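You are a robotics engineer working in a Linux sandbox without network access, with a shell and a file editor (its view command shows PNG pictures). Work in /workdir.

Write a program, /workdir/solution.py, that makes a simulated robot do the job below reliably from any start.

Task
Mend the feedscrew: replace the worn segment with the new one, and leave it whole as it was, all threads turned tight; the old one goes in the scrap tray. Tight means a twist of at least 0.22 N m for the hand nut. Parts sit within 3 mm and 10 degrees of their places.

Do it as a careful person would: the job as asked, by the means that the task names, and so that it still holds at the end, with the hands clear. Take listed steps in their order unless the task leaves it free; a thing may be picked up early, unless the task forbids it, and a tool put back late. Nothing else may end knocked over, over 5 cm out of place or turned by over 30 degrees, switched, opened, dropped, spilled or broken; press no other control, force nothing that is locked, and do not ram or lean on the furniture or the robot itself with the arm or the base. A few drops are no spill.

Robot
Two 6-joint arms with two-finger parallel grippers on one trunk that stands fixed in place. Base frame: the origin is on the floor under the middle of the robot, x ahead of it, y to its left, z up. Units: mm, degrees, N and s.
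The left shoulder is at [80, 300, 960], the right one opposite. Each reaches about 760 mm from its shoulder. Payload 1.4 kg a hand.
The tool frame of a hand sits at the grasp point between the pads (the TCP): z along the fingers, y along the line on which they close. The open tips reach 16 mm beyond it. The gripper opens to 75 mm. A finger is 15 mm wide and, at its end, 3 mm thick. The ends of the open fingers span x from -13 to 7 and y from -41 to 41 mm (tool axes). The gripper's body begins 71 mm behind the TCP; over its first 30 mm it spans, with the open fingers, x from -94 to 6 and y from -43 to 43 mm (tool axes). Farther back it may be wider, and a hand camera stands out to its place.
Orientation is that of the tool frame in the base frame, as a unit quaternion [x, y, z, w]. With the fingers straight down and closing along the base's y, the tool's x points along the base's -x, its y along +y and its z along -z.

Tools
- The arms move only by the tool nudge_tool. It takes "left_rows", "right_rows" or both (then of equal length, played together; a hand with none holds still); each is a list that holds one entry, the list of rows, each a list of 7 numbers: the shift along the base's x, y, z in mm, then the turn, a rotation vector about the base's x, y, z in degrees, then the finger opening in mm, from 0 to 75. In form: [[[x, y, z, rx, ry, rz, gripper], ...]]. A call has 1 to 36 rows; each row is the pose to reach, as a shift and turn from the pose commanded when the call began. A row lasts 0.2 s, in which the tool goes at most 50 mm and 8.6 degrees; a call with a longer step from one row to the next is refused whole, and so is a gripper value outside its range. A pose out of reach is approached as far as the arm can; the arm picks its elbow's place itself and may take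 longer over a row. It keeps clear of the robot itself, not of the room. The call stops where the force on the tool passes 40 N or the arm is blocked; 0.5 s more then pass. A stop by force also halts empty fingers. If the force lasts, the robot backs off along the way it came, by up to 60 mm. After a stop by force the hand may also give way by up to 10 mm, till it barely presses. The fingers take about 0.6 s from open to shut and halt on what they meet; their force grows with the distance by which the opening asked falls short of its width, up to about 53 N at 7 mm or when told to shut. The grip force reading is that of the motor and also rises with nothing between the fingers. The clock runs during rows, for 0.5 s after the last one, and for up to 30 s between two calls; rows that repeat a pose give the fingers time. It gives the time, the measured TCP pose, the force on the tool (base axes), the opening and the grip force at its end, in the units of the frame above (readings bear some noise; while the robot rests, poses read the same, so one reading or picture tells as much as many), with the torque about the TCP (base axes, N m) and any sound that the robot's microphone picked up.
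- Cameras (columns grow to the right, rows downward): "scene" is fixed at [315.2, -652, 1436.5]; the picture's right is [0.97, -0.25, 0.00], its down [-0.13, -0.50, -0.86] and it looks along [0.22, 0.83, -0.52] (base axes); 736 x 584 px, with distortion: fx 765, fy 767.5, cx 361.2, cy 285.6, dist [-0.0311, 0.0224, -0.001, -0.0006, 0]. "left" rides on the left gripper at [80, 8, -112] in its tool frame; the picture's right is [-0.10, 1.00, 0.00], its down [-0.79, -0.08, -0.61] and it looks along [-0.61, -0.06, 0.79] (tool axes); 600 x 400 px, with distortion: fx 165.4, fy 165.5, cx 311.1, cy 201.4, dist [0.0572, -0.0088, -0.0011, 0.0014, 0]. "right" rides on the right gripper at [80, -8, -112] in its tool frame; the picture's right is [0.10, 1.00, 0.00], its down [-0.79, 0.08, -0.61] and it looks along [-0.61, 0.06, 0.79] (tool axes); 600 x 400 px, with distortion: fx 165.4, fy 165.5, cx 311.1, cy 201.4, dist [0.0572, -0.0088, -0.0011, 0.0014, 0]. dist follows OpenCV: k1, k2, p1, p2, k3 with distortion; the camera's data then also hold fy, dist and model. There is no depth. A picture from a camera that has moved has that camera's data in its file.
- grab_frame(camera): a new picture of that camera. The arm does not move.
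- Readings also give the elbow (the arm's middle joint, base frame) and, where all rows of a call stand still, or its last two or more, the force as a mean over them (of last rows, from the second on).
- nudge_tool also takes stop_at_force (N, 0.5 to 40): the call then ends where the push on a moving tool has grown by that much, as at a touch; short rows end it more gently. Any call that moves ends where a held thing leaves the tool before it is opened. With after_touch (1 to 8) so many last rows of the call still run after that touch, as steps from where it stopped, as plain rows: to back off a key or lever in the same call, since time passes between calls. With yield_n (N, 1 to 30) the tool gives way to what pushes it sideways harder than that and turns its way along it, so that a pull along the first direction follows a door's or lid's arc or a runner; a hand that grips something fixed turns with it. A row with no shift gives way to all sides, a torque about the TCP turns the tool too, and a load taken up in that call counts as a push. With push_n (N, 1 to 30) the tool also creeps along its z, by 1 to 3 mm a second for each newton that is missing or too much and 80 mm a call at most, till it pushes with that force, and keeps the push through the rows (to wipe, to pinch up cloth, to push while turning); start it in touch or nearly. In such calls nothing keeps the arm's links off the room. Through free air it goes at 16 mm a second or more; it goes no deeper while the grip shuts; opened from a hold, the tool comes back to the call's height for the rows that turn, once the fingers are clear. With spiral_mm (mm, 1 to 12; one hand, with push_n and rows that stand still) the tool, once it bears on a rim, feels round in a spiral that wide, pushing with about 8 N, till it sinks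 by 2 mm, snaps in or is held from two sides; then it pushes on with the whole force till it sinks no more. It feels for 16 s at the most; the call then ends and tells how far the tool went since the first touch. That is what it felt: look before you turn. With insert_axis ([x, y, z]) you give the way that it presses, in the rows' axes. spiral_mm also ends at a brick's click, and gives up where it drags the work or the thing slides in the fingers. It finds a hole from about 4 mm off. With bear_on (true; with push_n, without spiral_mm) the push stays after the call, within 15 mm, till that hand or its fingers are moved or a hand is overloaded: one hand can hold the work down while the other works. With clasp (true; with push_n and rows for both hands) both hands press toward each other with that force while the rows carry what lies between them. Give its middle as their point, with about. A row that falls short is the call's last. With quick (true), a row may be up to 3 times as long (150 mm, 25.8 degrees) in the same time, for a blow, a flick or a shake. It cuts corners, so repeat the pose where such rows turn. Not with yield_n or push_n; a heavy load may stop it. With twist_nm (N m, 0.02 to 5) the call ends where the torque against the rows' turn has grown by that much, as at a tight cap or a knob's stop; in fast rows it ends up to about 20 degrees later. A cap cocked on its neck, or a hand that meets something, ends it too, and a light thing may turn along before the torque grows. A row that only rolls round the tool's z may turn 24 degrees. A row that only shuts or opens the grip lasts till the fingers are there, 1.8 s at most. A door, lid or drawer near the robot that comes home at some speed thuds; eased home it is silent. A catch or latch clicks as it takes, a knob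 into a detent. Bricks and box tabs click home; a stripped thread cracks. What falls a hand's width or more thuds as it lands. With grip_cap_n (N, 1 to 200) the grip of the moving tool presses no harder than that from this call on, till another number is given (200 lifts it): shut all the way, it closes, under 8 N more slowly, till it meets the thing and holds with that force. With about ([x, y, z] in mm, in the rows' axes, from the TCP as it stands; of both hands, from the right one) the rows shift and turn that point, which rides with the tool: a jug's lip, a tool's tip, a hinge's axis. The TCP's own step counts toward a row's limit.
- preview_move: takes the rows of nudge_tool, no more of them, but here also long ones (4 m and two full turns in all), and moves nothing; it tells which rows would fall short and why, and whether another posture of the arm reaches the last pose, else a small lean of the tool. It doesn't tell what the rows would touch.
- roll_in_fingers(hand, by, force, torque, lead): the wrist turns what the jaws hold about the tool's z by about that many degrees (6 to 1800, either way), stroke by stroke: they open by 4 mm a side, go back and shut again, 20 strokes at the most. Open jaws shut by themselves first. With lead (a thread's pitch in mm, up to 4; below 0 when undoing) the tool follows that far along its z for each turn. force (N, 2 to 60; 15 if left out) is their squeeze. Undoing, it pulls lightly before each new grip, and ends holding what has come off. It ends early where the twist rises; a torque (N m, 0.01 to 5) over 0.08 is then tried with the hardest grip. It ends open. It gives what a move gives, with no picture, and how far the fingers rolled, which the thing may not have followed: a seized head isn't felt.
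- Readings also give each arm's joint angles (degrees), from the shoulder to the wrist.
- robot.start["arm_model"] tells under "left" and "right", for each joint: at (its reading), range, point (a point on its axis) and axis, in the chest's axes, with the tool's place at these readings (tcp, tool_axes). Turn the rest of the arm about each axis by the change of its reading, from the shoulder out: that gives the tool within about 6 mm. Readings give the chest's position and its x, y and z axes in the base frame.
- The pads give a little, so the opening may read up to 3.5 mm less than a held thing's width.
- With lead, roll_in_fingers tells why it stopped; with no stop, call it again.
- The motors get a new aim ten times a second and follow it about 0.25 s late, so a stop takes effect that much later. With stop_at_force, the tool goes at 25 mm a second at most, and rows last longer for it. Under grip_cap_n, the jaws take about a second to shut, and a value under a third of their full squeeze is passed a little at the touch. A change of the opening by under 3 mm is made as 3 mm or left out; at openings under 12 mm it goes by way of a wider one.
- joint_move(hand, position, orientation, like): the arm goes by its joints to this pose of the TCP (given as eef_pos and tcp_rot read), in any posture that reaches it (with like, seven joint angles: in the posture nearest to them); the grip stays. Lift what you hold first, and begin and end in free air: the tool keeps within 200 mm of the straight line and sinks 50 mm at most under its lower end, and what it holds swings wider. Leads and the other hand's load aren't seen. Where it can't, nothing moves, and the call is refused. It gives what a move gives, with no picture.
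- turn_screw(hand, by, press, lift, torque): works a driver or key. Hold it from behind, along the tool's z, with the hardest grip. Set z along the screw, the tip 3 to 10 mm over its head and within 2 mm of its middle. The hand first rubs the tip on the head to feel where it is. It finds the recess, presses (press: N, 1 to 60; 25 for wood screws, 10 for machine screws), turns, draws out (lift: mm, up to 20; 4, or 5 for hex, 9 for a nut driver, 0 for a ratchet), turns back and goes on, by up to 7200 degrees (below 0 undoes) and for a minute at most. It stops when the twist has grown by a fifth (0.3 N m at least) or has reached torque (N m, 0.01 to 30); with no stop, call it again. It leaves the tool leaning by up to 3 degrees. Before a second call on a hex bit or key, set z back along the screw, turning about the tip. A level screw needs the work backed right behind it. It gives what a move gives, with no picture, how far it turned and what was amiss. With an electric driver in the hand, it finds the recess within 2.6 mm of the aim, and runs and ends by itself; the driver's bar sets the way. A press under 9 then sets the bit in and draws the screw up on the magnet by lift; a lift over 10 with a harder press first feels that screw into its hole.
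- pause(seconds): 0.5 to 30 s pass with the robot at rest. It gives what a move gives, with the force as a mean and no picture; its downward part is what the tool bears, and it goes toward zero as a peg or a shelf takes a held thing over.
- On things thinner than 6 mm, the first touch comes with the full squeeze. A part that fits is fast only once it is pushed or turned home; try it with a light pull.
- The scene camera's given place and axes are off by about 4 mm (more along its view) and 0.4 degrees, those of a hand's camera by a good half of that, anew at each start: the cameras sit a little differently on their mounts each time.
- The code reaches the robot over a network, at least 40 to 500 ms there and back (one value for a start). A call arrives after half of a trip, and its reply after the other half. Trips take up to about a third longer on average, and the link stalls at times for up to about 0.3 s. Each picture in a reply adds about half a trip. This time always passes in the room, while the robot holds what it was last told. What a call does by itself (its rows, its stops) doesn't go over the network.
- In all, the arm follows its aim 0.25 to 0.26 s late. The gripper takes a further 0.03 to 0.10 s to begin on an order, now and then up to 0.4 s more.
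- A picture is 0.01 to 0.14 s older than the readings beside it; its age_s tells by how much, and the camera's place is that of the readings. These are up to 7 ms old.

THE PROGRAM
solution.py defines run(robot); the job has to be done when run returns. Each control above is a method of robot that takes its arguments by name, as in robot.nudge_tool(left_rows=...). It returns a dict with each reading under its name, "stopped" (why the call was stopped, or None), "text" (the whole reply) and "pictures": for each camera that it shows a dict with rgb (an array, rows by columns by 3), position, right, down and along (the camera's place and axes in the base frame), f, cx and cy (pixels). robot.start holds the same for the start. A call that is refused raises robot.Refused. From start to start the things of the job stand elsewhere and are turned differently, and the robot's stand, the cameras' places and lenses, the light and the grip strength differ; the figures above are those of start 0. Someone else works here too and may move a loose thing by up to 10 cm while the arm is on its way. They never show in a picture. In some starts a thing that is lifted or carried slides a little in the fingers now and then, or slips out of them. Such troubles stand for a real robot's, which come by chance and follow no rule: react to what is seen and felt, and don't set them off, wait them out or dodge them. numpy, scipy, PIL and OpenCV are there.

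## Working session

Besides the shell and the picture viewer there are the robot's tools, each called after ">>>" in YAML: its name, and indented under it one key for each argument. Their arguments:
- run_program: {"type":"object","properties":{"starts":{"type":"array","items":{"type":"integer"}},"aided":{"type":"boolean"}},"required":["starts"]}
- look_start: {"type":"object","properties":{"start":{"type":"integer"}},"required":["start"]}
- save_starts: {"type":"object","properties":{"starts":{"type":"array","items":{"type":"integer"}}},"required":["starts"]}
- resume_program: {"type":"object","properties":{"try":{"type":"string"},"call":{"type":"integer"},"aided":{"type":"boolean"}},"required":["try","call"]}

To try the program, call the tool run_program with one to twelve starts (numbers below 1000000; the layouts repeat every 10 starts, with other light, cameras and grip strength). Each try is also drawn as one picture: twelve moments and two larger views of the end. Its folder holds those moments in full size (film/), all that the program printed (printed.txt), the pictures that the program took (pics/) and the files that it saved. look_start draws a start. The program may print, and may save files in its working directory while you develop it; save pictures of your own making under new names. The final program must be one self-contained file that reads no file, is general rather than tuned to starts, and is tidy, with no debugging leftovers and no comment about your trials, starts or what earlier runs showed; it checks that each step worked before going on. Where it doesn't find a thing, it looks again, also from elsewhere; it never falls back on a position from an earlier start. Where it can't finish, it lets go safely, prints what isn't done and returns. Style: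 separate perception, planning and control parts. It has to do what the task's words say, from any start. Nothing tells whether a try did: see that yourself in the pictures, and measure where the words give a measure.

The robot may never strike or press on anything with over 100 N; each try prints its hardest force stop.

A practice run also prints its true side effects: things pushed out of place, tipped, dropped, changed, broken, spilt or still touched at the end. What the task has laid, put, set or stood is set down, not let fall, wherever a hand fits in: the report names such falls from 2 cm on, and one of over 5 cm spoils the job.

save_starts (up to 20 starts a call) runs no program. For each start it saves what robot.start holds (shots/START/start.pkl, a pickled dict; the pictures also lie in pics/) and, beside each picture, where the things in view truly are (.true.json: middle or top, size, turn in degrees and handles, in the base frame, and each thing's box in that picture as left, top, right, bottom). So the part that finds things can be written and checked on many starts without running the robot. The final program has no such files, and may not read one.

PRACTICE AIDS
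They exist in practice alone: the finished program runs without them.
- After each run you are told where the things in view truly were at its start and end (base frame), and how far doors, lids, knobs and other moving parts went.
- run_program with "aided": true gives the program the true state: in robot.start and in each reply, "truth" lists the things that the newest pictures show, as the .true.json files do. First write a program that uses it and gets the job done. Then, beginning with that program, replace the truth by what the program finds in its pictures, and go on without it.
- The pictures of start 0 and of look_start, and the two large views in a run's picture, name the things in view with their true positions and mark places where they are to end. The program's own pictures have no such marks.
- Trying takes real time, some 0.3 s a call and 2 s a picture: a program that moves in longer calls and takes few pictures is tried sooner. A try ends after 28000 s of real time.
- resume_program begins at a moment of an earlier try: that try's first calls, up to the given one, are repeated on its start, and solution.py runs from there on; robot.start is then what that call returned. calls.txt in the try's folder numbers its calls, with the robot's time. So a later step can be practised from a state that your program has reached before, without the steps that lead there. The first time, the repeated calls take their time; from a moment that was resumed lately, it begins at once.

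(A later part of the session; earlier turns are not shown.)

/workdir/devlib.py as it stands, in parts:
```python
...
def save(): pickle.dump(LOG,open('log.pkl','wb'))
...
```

>>> run_program:
  starts: [110,111,112,113,114,115,116,117,118,119]

```text
start 110: the program ran to its end; ended at 1086 s after 446 calls; force stops 0; side effects: none; picture: runs/044_start110/film.png
truly, at the start (base frame, mm): mandrel middle [530.0, 226.0, 826.0], turned -134.0 degrees; segment middle [530.0, 226.0, 782.0], turned -134.0 degrees; segment middle [516.0, 381.0, 754.0], turned -58.0 degrees; segment middle [530.0, 226.0, 839.0], turned -134.0 degrees; segment middle [530.0, 226.0, 867.0], turned -134.0 degrees; end collar middle [530.0, 226.0, 889.0], turned -134.0 degrees; hand nut middle [530.0, 226.0, 909.0], turned -134.0 degrees; worn segment middle [530.0, 226.0, 810.0], turned -134.0 degrees; scrap tray top [606.0, -64.0, 744.0], turned -53.0 degrees; lab beaker middle [550.0, -460.0, 917.0], turned -90.0 degrees; green plug middle [707.0, 435.0, 747.0], turned -180.0 degrees; yellow plug middle [749.0, 427.0, 747.0], turned 0.0 degrees; top left counter drawer middle [622.0, -520.0, 744.0], slid to 0.0 (shut 0.0, open 445.0); scrap tray middle [606.0, -64.0, 754.0], turned -53.0 degrees; lab bottle middle [720.0, -350.0, 938.0], turned -90.0 degrees; cap middle [720.0, -350.0, 999.0], turned -90.0 degrees
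truly, at the end (base frame, mm): mandrel middle [530.0, 226.0, 826.0], turned -134.0 degrees; segment middle [530.0, 226.0, 782.0], turned -134.0 degrees; segment middle [530.0, 226.0, 810.0], turned -134.0 degrees; segment middle [530.0, 226.0, 839.0], turned -135.0 degrees; segment middle [530.0, 226.0, 867.0], turned -135.0 degrees; end collar middle [531.0, 225.0, 889.0], turned -134.0 degrees; hand nut middle [530.0, 226.0, 909.0], turned 63.0 degrees; worn segment middle [606.0, -70.0, 758.0], turned -158.0 degrees; scrap tray top [604.0, -66.0, 744.0], turned -52.0 degrees; lab beaker middle [550.0, -460.0, 917.0], turned -90.0 degrees; cap middle [720.0, -350.0, 999.0], turned -90.0 degrees; lab bottle middle [720.0, -350.0, 938.0], turned -90.0 degrees
truly, parts that move: top left counter drawer slides from 0 (shut) to 445 (open) mm: 0 at the start, 0 to 0 on the way, 0 at the end
The feedscrew is mended.

start 111: the program ran to its end; ended at 943 s after 403 calls; force stops 0; side effects: none; picture: runs/044_start111/film.png
truly, at the start (base frame, mm): mandrel middle [517.0, 212.0, 826.0], turned -93.0 degrees; segment middle [517.0, 212.0, 782.0], turned -93.0 degrees; segment middle [536.0, 382.0, 754.0], turned -64.0 degrees; segment middle [517.0, 212.0, 839.0], turned -93.0 degrees; segment middle [517.0, 212.0, 867.0], turned -93.0 degrees; end collar middle [517.0, 212.0, 889.0], turned -93.0 degrees; hand nut middle [517.0, 212.0, 909.0], turned -93.0 degrees; worn segment middle [517.0, 212.0, 810.0], turned -93.0 degrees; scrap tray top [621.0, 6.0, 744.0], turned -83.0 degrees; lab beaker middle [550.0, -460.0, 917.0], turned -90.0 degrees; green plug middle [707.0, 435.0, 747.0], turned -180.0 degrees; scrap tray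 middle [621.0, 6.0, 754.0], turned -83.0 degrees; top left counter drawer middle [622.0, -520.0, 744.0], slid to 0.0 (shut 0.0, open 445.0); yellow plug middle [749.0, 427.0, 747.0], turned 0.0 degrees; lab bottle middle [720.0, -350.0, 938.0], turned -90.0 degrees; cap middle [720.0, -350.0, 999.0], turned -90.0 degrees
truly, at the end (base frame, mm): mandrel middle [517.0, 212.0, 826.0], turned -93.0 degrees; segment middle [518.0, 213.0, 782.0], turned -93.0 degrees; segment middle [518.0, 212.0, 810.0], turned -94.0 degrees; segment middle [517.0, 212.0, 839.0], turned -93.0 degrees; segment middle [517.0, 212.0, 867.0], turned -93.0 degrees; end collar middle [517.0, 212.0, 889.0], turned -92.0 degrees; hand nut middle [517.0, 212.0, 909.0], turned 108.0 degrees; worn segment middle [623.0, 2.0, 758.0], turned -129.0 degrees; scrap tray top [621.0, 6.0, 744.0], turned -83.0 degrees; lab beaker middle [550.0, -460.0, 917.0], turned -90.0 degrees; cap middle [720.0, -350.0, 999.0], turned -90.0 degrees; lab bottle middle [720.0, -350.0, 938.0], turned -90.0 degrees
truly, parts that move: top left counter drawer slides from 0 (shut) to 445 (open) mm: 0 at the start, 0 to 0 on the way, 0 at the end
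The feedscrew is mended.

start 112: the program ran to its end; ended at 998 s after 407 calls; force stops 0; side effects: none; picture: runs/044_start112/film.png
truly, at the start (base frame, mm): mandrel middle [426.0, 221.0, 826.0], turned -58.0 degrees; segment middle [426.0, 221.0, 782.0], turned -58.0 degrees; segment middle [331.0, 330.0, 754.0], turned 175.0 degrees; segment middle [426.0, 221.0, 839.0], turned -58.0 degrees; segment middle [426.0, 221.0, 867.0], turned -58.0 degrees; end collar middle [426.0, 221.0, 889.0], turned -58.0 degrees; hand nut middle [426.0, 221.0, 909.0], turned -58.0 degrees; worn segment middle [426.0, 221.0, 810.0], turned -58.0 degrees; scrap tray top [508.0, -3.0, 744.0], turned -62.0 degrees; lab beaker middle [450.0, -460.0, 917.0], turned -90.0 degrees; cap middle [620.0, -350.0, 999.0], turned -90.0 degrees; top left counter drawer middle [522.0, -520.0, 744.0], slid to 0.0 (shut 0.0, open 445.0); lab bottle middle [620.0, -350.0, 938.0], turned -90.0 degrees; green plug middle [607.0, 435.0, 747.0], turned -180.0 degrees
truly, at the end (base frame, mm): mandrel middle [426.0, 221.0, 826.0], turned -58.0 degrees; segment middle [426.0, 221.0, 782.0], turned -58.0 degrees; segment middle [426.0, 221.0, 810.0], turned 122.0 degrees; segment middle [426.0, 221.0, 839.0], turned -59.0 degrees; segment middle [426.0, 221.0, 867.0], turned -60.0 degrees; end collar middle [427.0, 221.0, 889.0], turned -58.0 degrees; hand nut middle [426.0, 221.0, 909.0], turned 152.0 degrees; worn segment middle [509.0, -6.0, 758.0], turned -61.0 degrees; scrap tray top [508.0, -3.0, 744.0], turned -62.0 degrees; lab beaker middle [450.0, -460.0, 917.0], turned -90.0 degrees; cap middle [620.0, -350.0, 999.0], turned -90.0 degrees; top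 left counter drawer middle [522.0, -520.0, 744.0], slid to 0.0 (shut 0.0, open 445.0); lab bottle middle [620.0, -350.0, 938.0], turned -90.0 degrees; green plug middle [607.0, 435.0, 747.0], turned -180.0 degrees
truly, parts that move: top left counter drawer slides from 0 (shut) to 445 (open) mm: 0 at the start, 0 to 0 on the way, 0 at the end
The feedscrew is mended.

start 113: the program ran to its end; ended at 1138 s after 442 calls; force stops 0; side effects: none; picture: runs/044_start113/film.png
truly, at the start (base frame, mm): mandrel middle [482.0, 56.0, 826.0], turned -77.0 degrees; segment middle [482.0, 56.0, 782.0], turned -77.0 degrees; segment middle [330.0, 147.0, 754.0], turned -33.0 degrees; segment middle [482.0, 56.0, 839.0], turned -77.0 degrees; segment middle [482.0, 56.0, 867.0], turned -77.0 degrees; end collar middle [482.0, 56.0, 889.0], turned -77.0 degrees; hand nut middle [482.0, 56.0, 909.0], turned -77.0 degrees; worn segment middle [482.0, 56.0, 810.0], turned -77.0 degrees; scrap tray top [538.0, -131.0, 744.0], turned -61.0 degrees; scrap tray middle [538.0, -131.0, 754.0], turned -61.0 degrees; green plug middle [607.0, 385.0, 747.0], turned -180.0 degrees; lab bottle middle [620.0, -400.0, 938.0], turned -90.0 degrees; lab beaker middle [450.0, -510.0, 917.0], turned -90.0 degrees; yellow plug middle [649.0, 377.0, 747.0], turned 0.0 degrees; cap middle [620.0, -400.0, 999.0], turned -90.0 degrees; top left counter drawer middle [522.0, -570.0, 744.0], slid to 0.0 (shut 0.0, open 445.0)
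truly, at the end (base frame, mm): mandrel middle [482.0, 56.0, 826.0], turned -77.0 degrees; segment middle [482.0, 56.0, 782.0], turned -77.0 degrees; segment middle [482.0, 56.0, 810.0], turned -77.0 degrees; segment middle [482.0, 55.0, 839.0], turned -74.0 degrees; segment middle [482.0, 55.0, 867.0], turned -74.0 degrees; end collar middle [483.0, 56.0, 889.0], turned -75.0 degrees; hand nut middle [482.0, 56.0, 909.0], turned 118.0 degrees; worn segment middle [538.0, -134.0, 758.0], turned -64.0 degrees; scrap tray top [538.0, -132.0, 744.0], turned -60.0 degrees; lab beaker middle [450.0, -510.0, 917.0], turned -90.0 degrees; lab bottle middle [620.0, -400.0, 938.0], turned -90.0 degrees; scrap tray middle [538.0, -132.0, 754.0], turned -60.0 degrees; green plug middle [607.0, 385.0, 747.0], turned -180.0 degrees; yellow plug middle [649.0, 377.0, 747.0], turned 0.0 degrees; top left counter drawer middle [522.0, -570.0, 744.0], slid to 0.0 (shut 0.0, open 445.0)
truly, parts that move: top left counter drawer slides from 0 (shut) to 445 (open) mm: 0 at the start, 0 to 0 on the way, 0 at the end
The feedscrew is mended.

start 114: the program ran to its end; ended at 1045 s after 415 calls; force stops 0; side effects: none; picture: runs/044_start114/film.png
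truly, at the start (base frame, mm): mandrel middle [517.0, 151.0, 826.0], turned -110.0 degrees; segment middle [517.0, 151.0, 782.0], turned -110.0 degrees; segment middle [347.0, 271.0, 754.0], turned -40.0 degrees; segment middle [517.0, 151.0, 839.0], turned -110.0 degrees; segment middle [517.0, 151.0, 867.0], turned -110.0 degrees; end collar middle [517.0, 151.0, 889.0], turned -110.0 degrees; hand nut middle [517.0, 151.0, 909.0], turned -110.0 degrees; worn segment middle [517.0, 151.0, 810.0], turned -110.0 degrees; scrap tray top [567.0, -25.0, 744.0], turned -86.0 degrees; green plug middle [607.0, 385.0, 747.0], turned -180.0 degrees; lab bottle middle [620.0, -400.0, 938.0], turned -90.0 degrees; lab beaker middle [450.0, -510.0, 917.0], turned -90.0 degrees; yellow plug middle [649.0, 377.0, 747.0], turned 0.0 degrees; scrap tray middle [567.0, -25.0, 754.0], turned -86.0 degrees; cap middle [620.0, -400.0, 999.0], turned -90.0 degrees; top left counter drawer middle [522.0, -570.0, 744.0], slid to 0.0 (shut 0.0, open 445.0)
truly, at the end (base frame, mm): mandrel middle [517.0, 151.0, 826.0], turned -110.0 degrees; segment middle [517.0, 151.0, 782.0], turned -110.0 degrees; segment middle [517.0, 151.0, 810.0], turned -110.0 degrees; segment middle [517.0, 151.0, 839.0], turned -110.0 degrees; segment middle [517.0, 151.0, 867.0], turned -109.0 degrees; end collar middle [517.0, 151.0, 889.0], turned -111.0 degrees; hand nut middle [517.0, 151.0, 909.0], turned 90.0 degrees; worn segment middle [568.0, -28.0, 758.0], turned -138.0 degrees; scrap tray top [567.0, -25.0, 744.0], turned -86.0 degrees; lab beaker middle [450.0, -510.0, 917.0], turned -90.0 degrees; cap middle [620.0, -400.0, 999.0], turned -90.0 degrees; lab bottle middle [620.0, -400.0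, 938.0], turned -90.0 degrees; green plug middle [607.0, 385.0, 747.0], turned -180.0 degrees; yellow plug middle [649.0, 377.0, 747.0], turned 0.0 degrees; top left counter drawer middle [522.0, -570.0, 744.0], slid to 0.0 (shut 0.0, open 445.0)
truly, parts that move: top left counter drawer slides from 0 (shut) to 445 (open) mm: 0 at the start, 0 to 0 on the way, 0 at the end
The feedscrew is mended.

start 115: the program ran to its end; ended at 1038 s after 456 calls; force stops 0; side effects: none; picture: runs/044_start115/film.png
truly, at the start (base frame, mm): mandrel middle [493.0, 38.0, 826.0], turned -124.0 degrees; segment middle [493.0, 38.0, 782.0], turned -124.0 degrees; segment middle [376.0, 230.0, 754.0], turned -62.0 degrees; segment middle [493.0, 38.0, 839.0], turned -124.0 degrees; segment middle [493.0, 38.0, 867.0], turned -124.0 degrees; end collar middle [493.0, 38.0, 889.0], turned -124.0 degrees; hand nut middle [493.0, 38.0, 909.0], turned -124.0 degrees; worn segment middle [493.0, 38.0, 810.0], turned -124.0 degrees; scrap tray top [556.0, -192.0, 744.0], turned -59.0 degrees; green plug middle [657.0, 335.0, 747.0], turned -180.0 degrees; scrap tray middle [556.0, -192.0, 754.0], turned -59.0 degrees; lab beaker middle [500.0, -560.0, 917.0], turned -90.0 degrees; yellow plug middle [699.0, 327.0, 747.0], turned 0.0 degrees; lab bottle middle [670.0, -450.0, 938.0], turned -90.0 degrees; cap middle [670.0, -450.0, 999.0], turned -90.0 degrees; top left counter drawer middle [572.0, -620.0, 744.0], slid to 0.0 (shut 0.0, open 445.0)
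truly, at the end (base frame, mm): mandrel middle [493.0, 39.0, 826.0], turned -124.0 degrees; segment middle [493.0, 38.0, 782.0], turned -124.0 degrees; segment middle [493.0, 38.0, 810.0], turned -123.0 degrees; segment middle [493.0, 39.0, 839.0], turned -125.0 degrees; segment middle [493.0, 39.0, 867.0], turned -126.0 degrees; end collar middle [494.0, 38.0, 889.0], turned -125.0 degrees; hand nut middle [493.0, 39.0, 909.0], turned 76.0 degrees; worn segment middle [555.0, -194.0, 758.0], turned -180.0 degrees; scrap tray top [557.0, -192.0, 744.0], turned -59.0 degrees; lab beaker middle [500.0, -560.0, 917.0], turned -90.0 degrees; cap middle [670.0, -450.0, 999.0], turned -90.0 degrees; scrap tray middle [557.0, -192.0, 754.0], turned -59.0 degrees; lab bottle middle [670.0, -450.0, 938.0], turned -90.0 degrees; green plug middle [657.0, 335.0, 747.0], turned -180.0 degrees
truly, parts that move: top left counter drawer slides from 0 (shut) to 445 (open) mm: 0 at the start, 0 to 0 on the way, 0 at the end
The feedscrew is mended.

start 116: the program ran to its end; ended at 954 s after 411 calls; force stops 0; side effects: none; picture: runs/044_start116/film.png
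truly, at the start (base frame, mm): mandrel middle [498.0, 225.0, 826.0], turned -102.0 degrees; segment middle [498.0, 225.0, 782.0], turned -102.0 degrees; segment middle [523.0, 367.0, 754.0], turned -76.0 degrees; segment middle [498.0, 225.0, 839.0], turned -102.0 degrees; segment middle [498.0, 225.0, 867.0], turned -102.0 degrees; end collar middle [498.0, 225.0, 889.0], turned -102.0 degrees; hand nut middle [498.0, 225.0, 909.0], turned -102.0 degrees; worn segment middle [498.0, 225.0, 810.0], turned -102.0 degrees; scrap tray top [508.0, 44.0, 744.0], turned -89.0 degrees; lab beaker middle [450.0, -460.0, 917.0], turned -90.0 degrees; cap middle [620.0, -350.0, 999.0], turned -90.0 degrees; lab bottle middle [620.0, -350.0, 938.0], turned -90.0 degrees; top left counter drawer middle [522.0, -520.0, 744.0], slid to 0.0 (shut 0.0, open 445.0); scrap tray middle [508.0, 44.0, 754.0], turned -89.0 degrees; green plug middle [607.0, 435.0, 747.0], turned -180.0 degrees
truly, at the end (base frame, mm): mandrel middle [498.0, 225.0, 826.0], turned -102.0 degrees; segment middle [498.0, 226.0, 782.0], turned -100.0 degrees; segment middle [498.0, 225.0, 810.0], turned -101.0 degrees; segment middle [498.0, 226.0, 839.0], turned -104.0 degrees; segment middle [498.0, 225.0, 867.0], turned -99.0 degrees; end collar middle [499.0, 225.0, 889.0], turned -103.0 degrees; hand nut middle [498.0, 225.0, 909.0], turned 116.0 degrees; worn segment middle [510.0, 42.0, 758.0], turned -136.0 degrees; scrap tray top [508.0, 44.0, 744.0], turned -89.0 degrees; lab beaker middle [450.0, -460.0, 917.0], turned -90.0 degrees; cap middle [620.0, -350.0, 999.0], turned -90.0 degrees; lab bottle middle [620.0, -350.0, 938.0], turned -90.0 degrees; top left counter drawer middle [522.0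, -520.0, 744.0], slid to 0.0 (shut 0.0, open 445.0); scrap tray middle [508.0, 44.0, 754.0], turned -89.0 degrees; green plug middle [607.0, 435.0, 747.0], turned -180.0 degrees
truly, parts that move: top left counter drawer slides from 0 (shut) to 445 (open) mm: 0 at the start, 0 to 0 on the way, 0 at the end
The feedscrew is mended.

start 117: the program ran to its end; ended at 1010 s after 432 calls; force stops 0; side effects: none; picture: runs/044_start117/film.png
truly, at the start (base frame, mm): mandrel middle [514.0, 114.0, 826.0], turned -38.0 degrees; segment middle [514.0, 114.0, 782.0], turned -38.0 degrees; segment middle [340.0, 171.0, 754.0], turned -28.0 degrees; segment middle [514.0, 114.0, 839.0], turned -38.0 degrees; segment middle [514.0, 114.0, 867.0], turned -38.0 degrees; end collar middle [514.0, 114.0, 889.0], turned -38.0 degrees; hand nut middle [514.0, 114.0, 909.0], turned -38.0 degrees; worn segment middle [514.0, 114.0, 810.0], turned -38.0 degrees; scrap tray top [527.0, -98.0, 744.0], turned -125.0 degrees; lab beaker middle [450.0, -460.0, 917.0], turned -90.0 degrees; cap middle [620.0, -350.0, 999.0], turned -90.0 degrees; top left counter drawer middle [522.0, -520.0, 744.0], slid to 0.0 (shut 0.0, open 445.0); lab bottle middle [620.0, -350.0, 938.0], turned -90.0 degrees; green plug middle [607.0, 435.0, 747.0], turned -180.0 degrees
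truly, at the end (base frame, mm): mandrel middle [514.0, 114.0, 826.0], turned -38.0 degrees; segment middle [514.0, 114.0, 782.0], turned -38.0 degrees; segment middle [514.0, 114.0, 810.0], turned -39.0 degrees; segment middle [514.0, 114.0, 839.0], turned -40.0 degrees; segment middle [514.0, 114.0, 867.0], turned -41.0 degrees; end collar middle [514.0, 113.0, 889.0], turned -38.0 degrees; hand nut middle [514.0, 114.0, 909.0], turned 168.0 degrees; worn segment middle [527.0, -100.0, 758.0], turned -51.0 degrees; scrap tray top [527.0, -98.0, 744.0], turned -125.0 degrees; lab beaker middle [450.0, -460.0, 917.0], turned -90.0 degrees; cap middle [620.0, -350.0, 999.0], turned -90.0 degrees; top left counter drawer middle [522.0, -520.0, 744.0], slid to 0.0 (shut 0.0, open 445.0); lab bottle middle [620.0, -350.0, 938.0], turned -90.0 degrees; green plug middle [607.0, 435.0, 747.0], turned -180.0 degrees
truly, parts that move: top left counter drawer slides from 0 (shut) to 445 (open) mm: 0 at the start, 0 to 0 on the way, 0 at the end
The feedscrew is mended.

start 118: the program ran to its end; ended at 1200 s after 446 calls; force stops 0; side effects: none; picture: runs/044_start118/film.png
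truly, at the start (base frame, mm): mandrel middle [495.0, 71.0, 826.0], turned -120.0 degrees; segment middle [495.0, 71.0, 782.0], turned -120.0 degrees; segment middle [435.0, 284.0, 754.0], turned -43.0 degrees; segment middle [495.0, 71.0, 839.0], turned -120.0 degrees; segment middle [495.0, 71.0, 867.0], turned -120.0 degrees; end collar middle [495.0, 71.0, 889.0], turned -120.0 degrees; hand nut middle [495.0, 71.0, 909.0], turned -120.0 degrees; worn segment middle [495.0, 71.0, 810.0], turned -120.0 degrees; scrap tray top [590.0, -153.0, 744.0], turned -67.0 degrees; green plug middle [657.0, 335.0, 747.0], turned -180.0 degrees; lab beaker middle [500.0, -560.0, 917.0], turned -90.0 degrees; yellow plug middle [699.0, 327.0, 747.0], turned 0.0 degrees; scrap tray middle [590.0, -153.0, 754.0], turned -67.0 degrees; lab bottle middle [670.0, -450.0, 938.0], turned -90.0 degrees; cap middle [670.0, -450.0, 999.0], turned -90.0 degrees; leak tester middle [469.0, 708.0, 768.0], turned -90.0 degrees
truly, at the end (base frame, mm): mandrel middle [495.0, 71.0, 826.0], turned -120.0 degrees; segment middle [495.0, 71.0, 782.0], turned -120.0 degrees; segment middle [495.0, 71.0, 810.0], turned -118.0 degrees; segment middle [495.0, 71.0, 839.0], turned -122.0 degrees; segment middle [495.0, 71.0, 867.0], turned -121.0 degrees; end collar middle [495.0, 71.0, 889.0], turned -120.0 degrees; hand nut middle [495.0, 71.0, 909.0], turned 77.0 degrees; worn segment middle [590.0, -156.0, 758.0], turned -179.0 degrees; scrap tray top [590.0, -153.0, 744.0], turned -67.0 degrees; lab beaker middle [500.0, -560.0, 917.0], turned -90.0 degrees; cap middle [670.0, -450.0, 999.0], turned -90.0 degrees; lab bottle middle [670.0, -450.0, 938.0], turned -90.0 degrees; scrap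 tray middle [590.0, -153.0, 754.0], turned -67.0 degrees; green plug middle [657.0, 335.0, 747.0], turned -180.0 degrees
The feedscrew is mended.

start 119: the program ran to its end; ended at 1127 s after 420 calls; force stops 0; side effects: none; picture: runs/044_start119/film.png
truly, at the start (base frame, mm): mandrel middle [486.0, 59.0, 826.0], turned -53.0 degrees; segment middle [486.0, 59.0, 782.0], turned -53.0 degrees; segment middle [384.0, 207.0, 754.0], turned -74.0 degrees; segment middle [486.0, 59.0, 839.0], turned -53.0 degrees; segment middle [486.0, 59.0, 867.0], turned -53.0 degrees; end collar middle [486.0, 59.0, 889.0], turned -53.0 degrees; hand nut middle [486.0, 59.0, 909.0], turned -53.0 degrees; worn segment middle [486.0, 59.0, 810.0], turned -53.0 degrees; scrap tray top [464.0, -129.0, 744.0], turned -127.0 degrees; scrap tray middle [464.0, -129.0, 754.0], turned -127.0 degrees; green plug middle [607.0, 335.0, 747.0], turned -180.0 degrees; yellow plug middle [649.0, 327.0, 747.0], turned 0.0 degrees; lab bottle middle [620.0, -450.0, 938.0], turned -90.0 degrees; lab beaker middle [450.0, -560.0, 917.0], turned -90.0 degrees; cap middle [620.0, -450.0, 999.0], turned -90.0 degrees; leak tester middle [419.0, 708.0, 768.0], turned -90.0 degrees
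truly, at the end (base frame, mm): mandrel middle [486.0, 59.0, 826.0], turned -53.0 degrees; segment middle [486.0, 59.0, 782.0], turned -53.0 degrees; segment middle [486.0, 59.0, 810.0], turned -56.0 degrees; segment middle [486.0, 59.0, 839.0], turned -57.0 degrees; segment middle [486.0, 59.0, 867.0], turned -53.0 degrees; end collar middle [486.0, 59.0, 889.0], turned -65.0 degrees; hand nut middle [486.0, 59.0, 909.0], turned 142.0 degrees; worn segment middle [467.0, -130.0, 758.0], turned -43.0 degrees; scrap tray top [464.0, -129.0, 744.0], turned -127.0 degrees; lab beaker middle [450.0, -560.0, 917.0], turned -90.0 degrees; cap middle [620.0, -450.0, 999.0], turned -90.0 degrees; lab bottle middle [620.0, -450.0, 938.0], turned -90.0 degrees; scrap tray middle [464.0, -129.0, 754.0], turned -127.0 degrees; green plug middle [607.0, 335.0, 747.0], turned -180.0 degrees; yellow plug middle [649.0, 327.0, 747.0], turned 0.0 degrees
The feedscrew is mended.
```

```bash
cd /workdir; ls runs/044_start112 runs/044_start112/film; cat src/c_parts.py | head -150
```

```text
runs/044_start112:
calls.txt
film
film.png
pics
printed.txt
solution.py

runs/044_start112/film:
00_0s.png
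01_37s.png
02_77s.png
03_114s.png
04_169s.png
05_242s.png
06_305s.png
07_420s.png
08_584s.png
09_722s.png
10_852s.png
11_998s.png


# ======================================================================================
# Perception: the loose parts
# ======================================================================================

def flight_radius(angle, height):
    """One right-handed turn of the flight as pictures show it, with its crest half way up at the dot."""
    phase = np.abs(wrap(np.degrees(angle) - 360 * (height / SEGMENT_HEIGHT - 0.5)))
    return np.interp(phase, [0, 25, 75, 135, 180], [27.4, 27.1, 23.1, 19.1, 18.9])


def tray_radius(angle, height):
    x, y = np.cos(angle) / TRAY_HALF[0], np.sin(angle) / TRAY_HALF[1]
    return (x ** 16 + y ** 16) ** (-1 / 16) - 2 * (1 - height / TRAY_RIM)


class Kind:
    """What a kind of thing measures, where it is gripped and how it shows in a picture."""

    keyed = False           # whether its turn about its axis matters
    first_yaws = ()         # the turns from which a fit begins; none if its turn does not show
    tolerance = 0.7         # pixels by which a true edge may differ from the model's
    share_on_shaft = 0.35   # the least share of its edges that shows when it sits on the shaft
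    seating = 3.0           # how near its seat it is taken to be home when it sinks no more
    width_play = 3.0        # by how much the fingers may shut further on a good grip
    least_tilt = 35.0       # the least tilt of the fingers at which they hold it steadily

    def mask(self, view, table):
        """Pixels of its colour, given the table's (light, cool)."""
        raise NotImplementedError

    def edges(self, view, pose, reach):
        raise NotImplementedError

    def turn_to_mark(self, view, pose):
        """By how much a mark on the thing says that the pose must be turned; None if none shows."""
        return None

    def grip_height(self, azimuth):
        """Height of the fingers' lower corner, for a hand at this azimuth in the part's frame."""
        return self.corner_height

    def unsteadiness(self, azimuth):
        """How poor a grip from this azimuth is, as the swing of the hand that a good one is worth."""
        return 0.0

    def roll(self, width, azimuth):
        """Angle by which the part has rolled about the hand's heading, as the opening tells."""
        return 0.0


class Segment(Kind):
    radius, height, mask_height, full_count = 27.0, SEGMENT_HEIGHT, 14.0, 60
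    width, width_play, corner_height = 52.6, 1.6, 0.5
    share_on_shaft, seating, least_tilt = 0.42, 6.0, 43.0
    solid = slices(flight_radius, 0, SEGMENT_HEIGHT, 24)
    keyed = True
    first_yaws = range(0, 360, 60)

    def mask(self, view, table):
        return (view.light < 0.45 * table[0]) & (view.red < 0.55)

    def edges(self, view, pose, reach):
        """From afar edges are sought by the ratio of light, in which the shadow's edge is faint."""
        expected = outline(view, pose, self.solid, 60)
        if reach > 2:
            return expected.snapped(view, view.dark, reach, 0.06)
        return expected.snapped(view, -view.light, reach, 5) + self.dot(view, pose)

    def turn_to_mark(self, view, pose):
        ring = np.array([heading(a) for a in range(0, 360, 3)])
        light = np.max([sample(view.light, view.project(carry(pose, radius * ring + self.height * UP)))
                        for radius in DOT_RADIUS + np.array([-1.5, 0, 1.5])], axis=0)
        weight = np.maximum(light - 0.5 * (light.max() + np.median(light)), 0)
        middle = weight @ ring / max(weight.sum(), 1e-9)
        sharp = light.max() > 1.5 * np.median(light) + 15 and np.linalg.norm(middle) > 0.97
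        return bearing(middle) if sharp else None

    @staticmethod
    def low_crest(azimuth):
        """Height of the lower of the two crests on which the pads bear."""
        return (SEGMENT_HEIGHT * (azimuth + 90) / 360 - 2.5) % (SEGMENT_HEIGHT / 2) + 2.5

    def grip_height(self, azimuth):
        return np.clip(self.low_crest(azimuth) - 7.5, self.corner_height, 6.0)

    def unsteadiness(self, azimuth):
        return 15 * max(abs(self.low_crest(azimuth) - 12) - 3, 0)

    def roll(self, width, azimuth):
        """The pads bear on crests of unlike height, so the side of the lower one sinks."""
        left_crest = (SEGMENT_HEIGHT * (azimuth + 270) / 360 - 2.5) % SEGMENT_HEIGHT
        return np.clip((self.width - width) / 0.3, 0, 12) * (-1 if left_crest < SEGMENT_HEIGHT / 2 else 1)

    @staticmethod
    def dot(view, pose):
        """The white dot as edges that fix both its column and its row, if it shows."""
        place = np.array([DOT_RADIUS, 0, SEGMENT_HEIGHT])
        around = np.mgrid[-5:5.1:0.5, -5:5.1:0.5].reshape(2, -1).T
        pixels = view.project(carry(pose, place + np.c_[around, np.zeros(len(around))]))
        light = sample(view.light, pixels)
        weight = np.maximum(light - 0.5 * (light.max() + np.median(light)), 0)
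        steep = -unit(carry(pose, place)) @ pose[:3, 2] > 0.25
        count = 3 if steep and light.max() > 1.6 * np.median(light) + 15 else 0
        middle = weight @ pixels / max(weight.sum(), 1e-9)
        return Edges(np.tile(place, (2 * count, 1)), np.tile(middle, (2 * count, 1)),
                     np.tile(np.eye(2), (count, 1)))


class WornSegment(Segment):
    keyed = False
    tolerance, share_on_shaft = 1.0, 0.35

    def mask(self, view, table):
        return (view.cool > table[1] + 0.06) & (view.cool < table[1] + 0.4) & (view.light > 0.3 * table[0])

    def edges(self, view, pose, reach):
        found = outline(view, pose, self.solid, 60).snapped(view, view.grey, reach, 0.015)
        return found + self.dot(view, pose) if reach <= 2 else found


class Collar(Kind):
    radius, height, mask_height, full_count = 19.0, COLLAR_HEIGHT, COLLAR_HEIGHT, 60
    width, corner_height, seating = 36.8, 4.0, 4.5
    solid = slices(lambda angle, height: np.full(angle.shape, 19.0), 0, COLLAR_HEIGHT, 9)
    keyed = True

    def mask(self, view, table):
        return (view.cool > table[1] + 0.07) & (view.cool < table[1] + 0.4) & (view.light > 0.55 * table[0])

    def edges(self, view, pose, reach):
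        rim = ring_edges(view, pose, self.radius, self.height, 30).snapped(view, view.cool, reach, 0.015)
        bore = ring_edges(view, pose, 8.3, self.height, 20).snapped(view, -view.light, min(reach, 4), 8)
        sides = outline(view, pose, self.solid, 30).snapped(view, view.light, reach, 6, either=True)
        return rim + bore + sides


class Nut(Kind):
    radius, height, mask_height, full_count = 19.0, 24.0, 17.0, 50
    width, corner_height = 36.3, 4.5
    solid = slices(lambda angle, height: np.full(angle.shape, 18.5), 10.2, 23.5, 8)

    def mask(self, view, table):
        return view.cool > table[1] + 0.6

    def edges(self, view, pose, reach):
        knob = outline(view, pose, self.solid, 40).snapped(view, view.blue, reach, 6)
        if reach > 2 or -unit(carry(pose, self.height * UP)) @ pose[:3, 2] < 0.35:
            return knob
```

View /workdir/runs/044_start112/film.png

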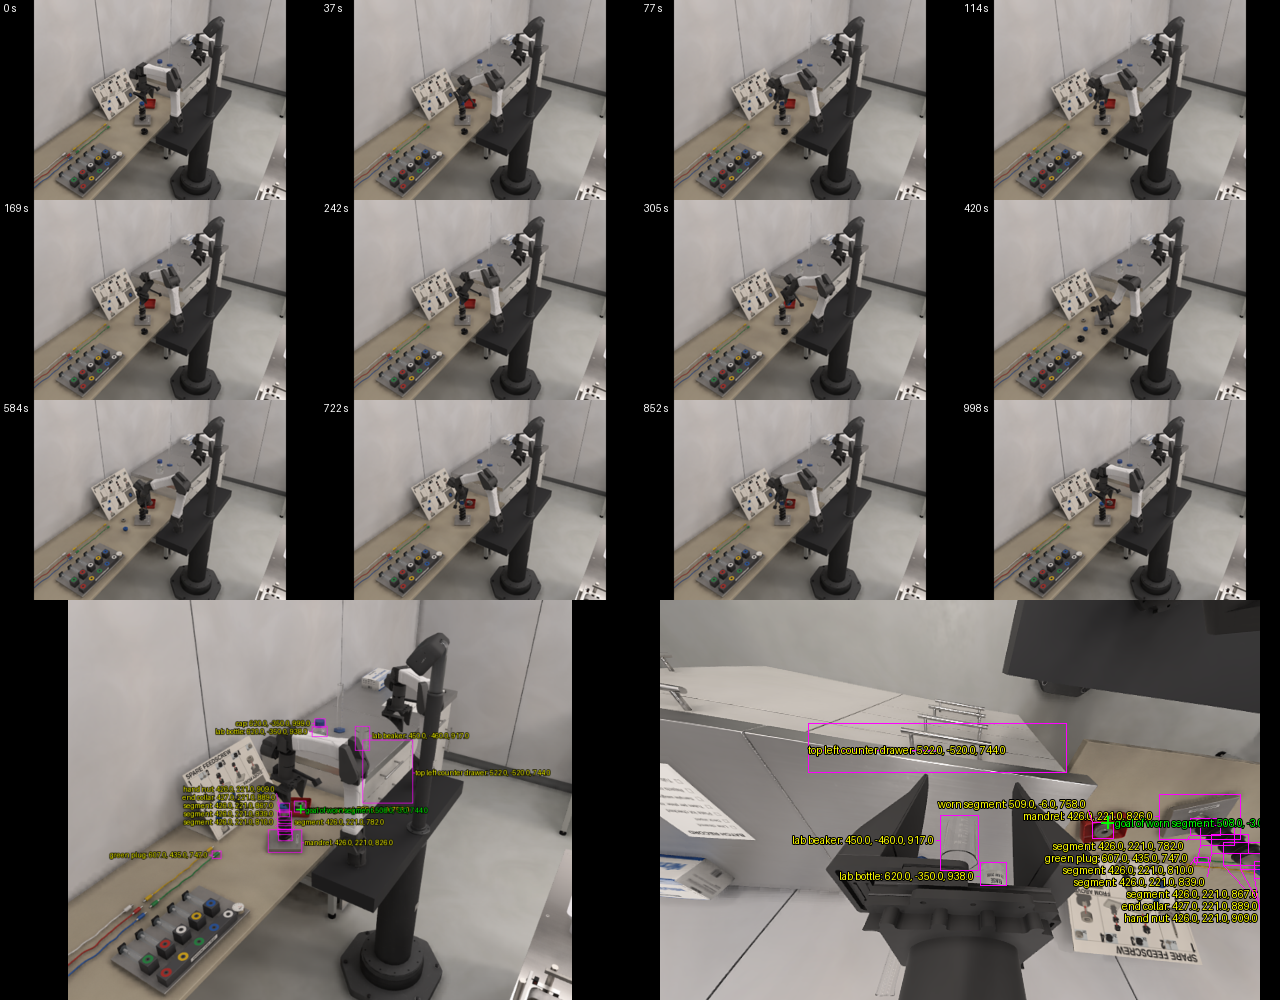

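```bash
cd /workdir && cat runs/044_start119/printed.txt; head -5 runs/044_start119/calls.txt | cut -c1-300; wc -l runs/044_start119/calls.txt; ls runs/044_start119/pics | wc -l; ls runs/044_start119/pics | tail -30; for s in 110 111 112 113 114 115 116 117 118 119; do echo $s; grep -v mended runs/044_start$s/printed.txt; grep -ci "thud\|crack" runs/044_start$s/calls.txt; done
```

```text
The feedscrew is mended.
1 2.4 s nudge_tool
2 4.9 s nudge_tool
3 7.3 s nudge_tool
4 7.7 s grab_frame
5 11.3 s nudge_tool
420 runs/044_start119/calls.txt
92
277_left.json
277_left.png
285_left.json
285_left.png
302_left.json
302_left.png
304_left.json
304_left.png
310_left.json
310_left.png
328_left.json
328_left.png
330_left.json
330_left.png
338_left.json
338_left.png
351_left.json
351_left.png
353_left.json
353_left.png
359_left.json
359_left.png
368_left.json
368_left.png
370_left.json
370_left.png
471_left.json
471_left.png
473_left.json
473_left.png
110
0
111
0
112
0
113
0
114
0
115
0
116
0
117
0
118
0
119
0
```

```bash
cd /workdir && python - <<'E'
from PIL import Image
ims=[Image.open(f'runs/044_start119/pics/{n}_left.png').convert('RGB') for n in (330,338,351,471)]
W=Image.new('RGB',(1280,960))
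for i,im in enumerate(ims):
    W.paste(im.crop((200,120,413,280)).resize((640,480),Image.LANCZOS),((i%2)*640,(i//2)*480))
W.save('v/collar119.png')
E
sed -n 270,320p runs/044_start119/calls.txt | tr '\n' ';'
```

```text
270 678.3 s nudge_tool;271 681.0 s nudge_tool;272 683.7 s nudge_tool;273 686.9 s nudge_tool;274 690.0 s nudge_tool;275 693.2 s nudge_tool;276 695.2 s nudge_tool;277 698.4 s nudge_tool;278 701.5 s nudge_tool;279 703.0 s nudge_tool;280 705.2 s nudge_tool;281 706.8 s nudge_tool;282 707.2 s grab_frame;283 712.5 s nudge_tool;284 713.0 s grab_frame;285 715.2 s nudge_tool;286 717.3 s nudge_tool;287 720.0 s nudge_tool;288 721.8 s nudge_tool;289 723.9 s nudge_tool;290 728.4 s nudge_tool;291 728.8 s grab_frame;292 731.0 s nudge_tool;293 733.0 s nudge_tool;294 734.8 s nudge_tool;295 738.0 s nudge_tool;296 741.1 s nudge_tool;297 744.4 s nudge_tool;298 747.5 s nudge_tool;299 750.7 s nudge_tool;300 752.2 s nudge_tool;301 754.4 s nudge_tool;302 756.4 s nudge_tool;303 756.8 s grab_frame;304 759.8 s nudge_tool;305 760.2 s grab_frame;306 762.4 s nudge_tool;307 764.3 s nudge_tool;308 766.1 s nudge_tool;309 768.3 s nudge_tool;310 770.8 s nudge_tool;311 771.2 s grab_frame;312 773.2 s nudge_tool;313 775.2 s nudge_tool;314 777.0 s nudge_tool;315 780.2 s nudge_tool;316 783.3 s nudge_tool;317 784.9 s nudge_tool;318 787.0 s nudge_tool;319 788.5 s nudge_tool;320 789.0 s grab_frame;
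```

View /workdir/v/collar119.png

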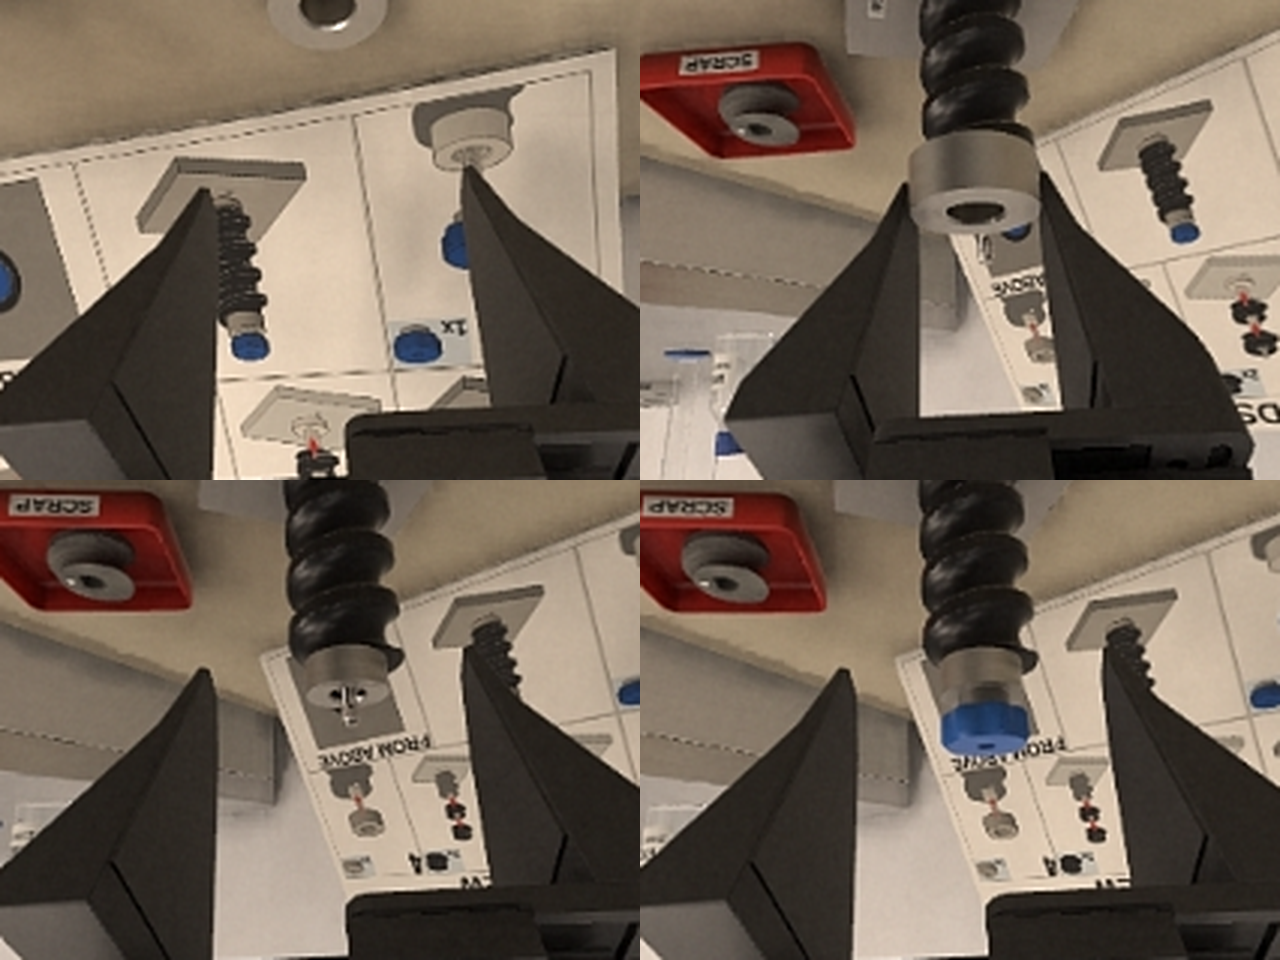

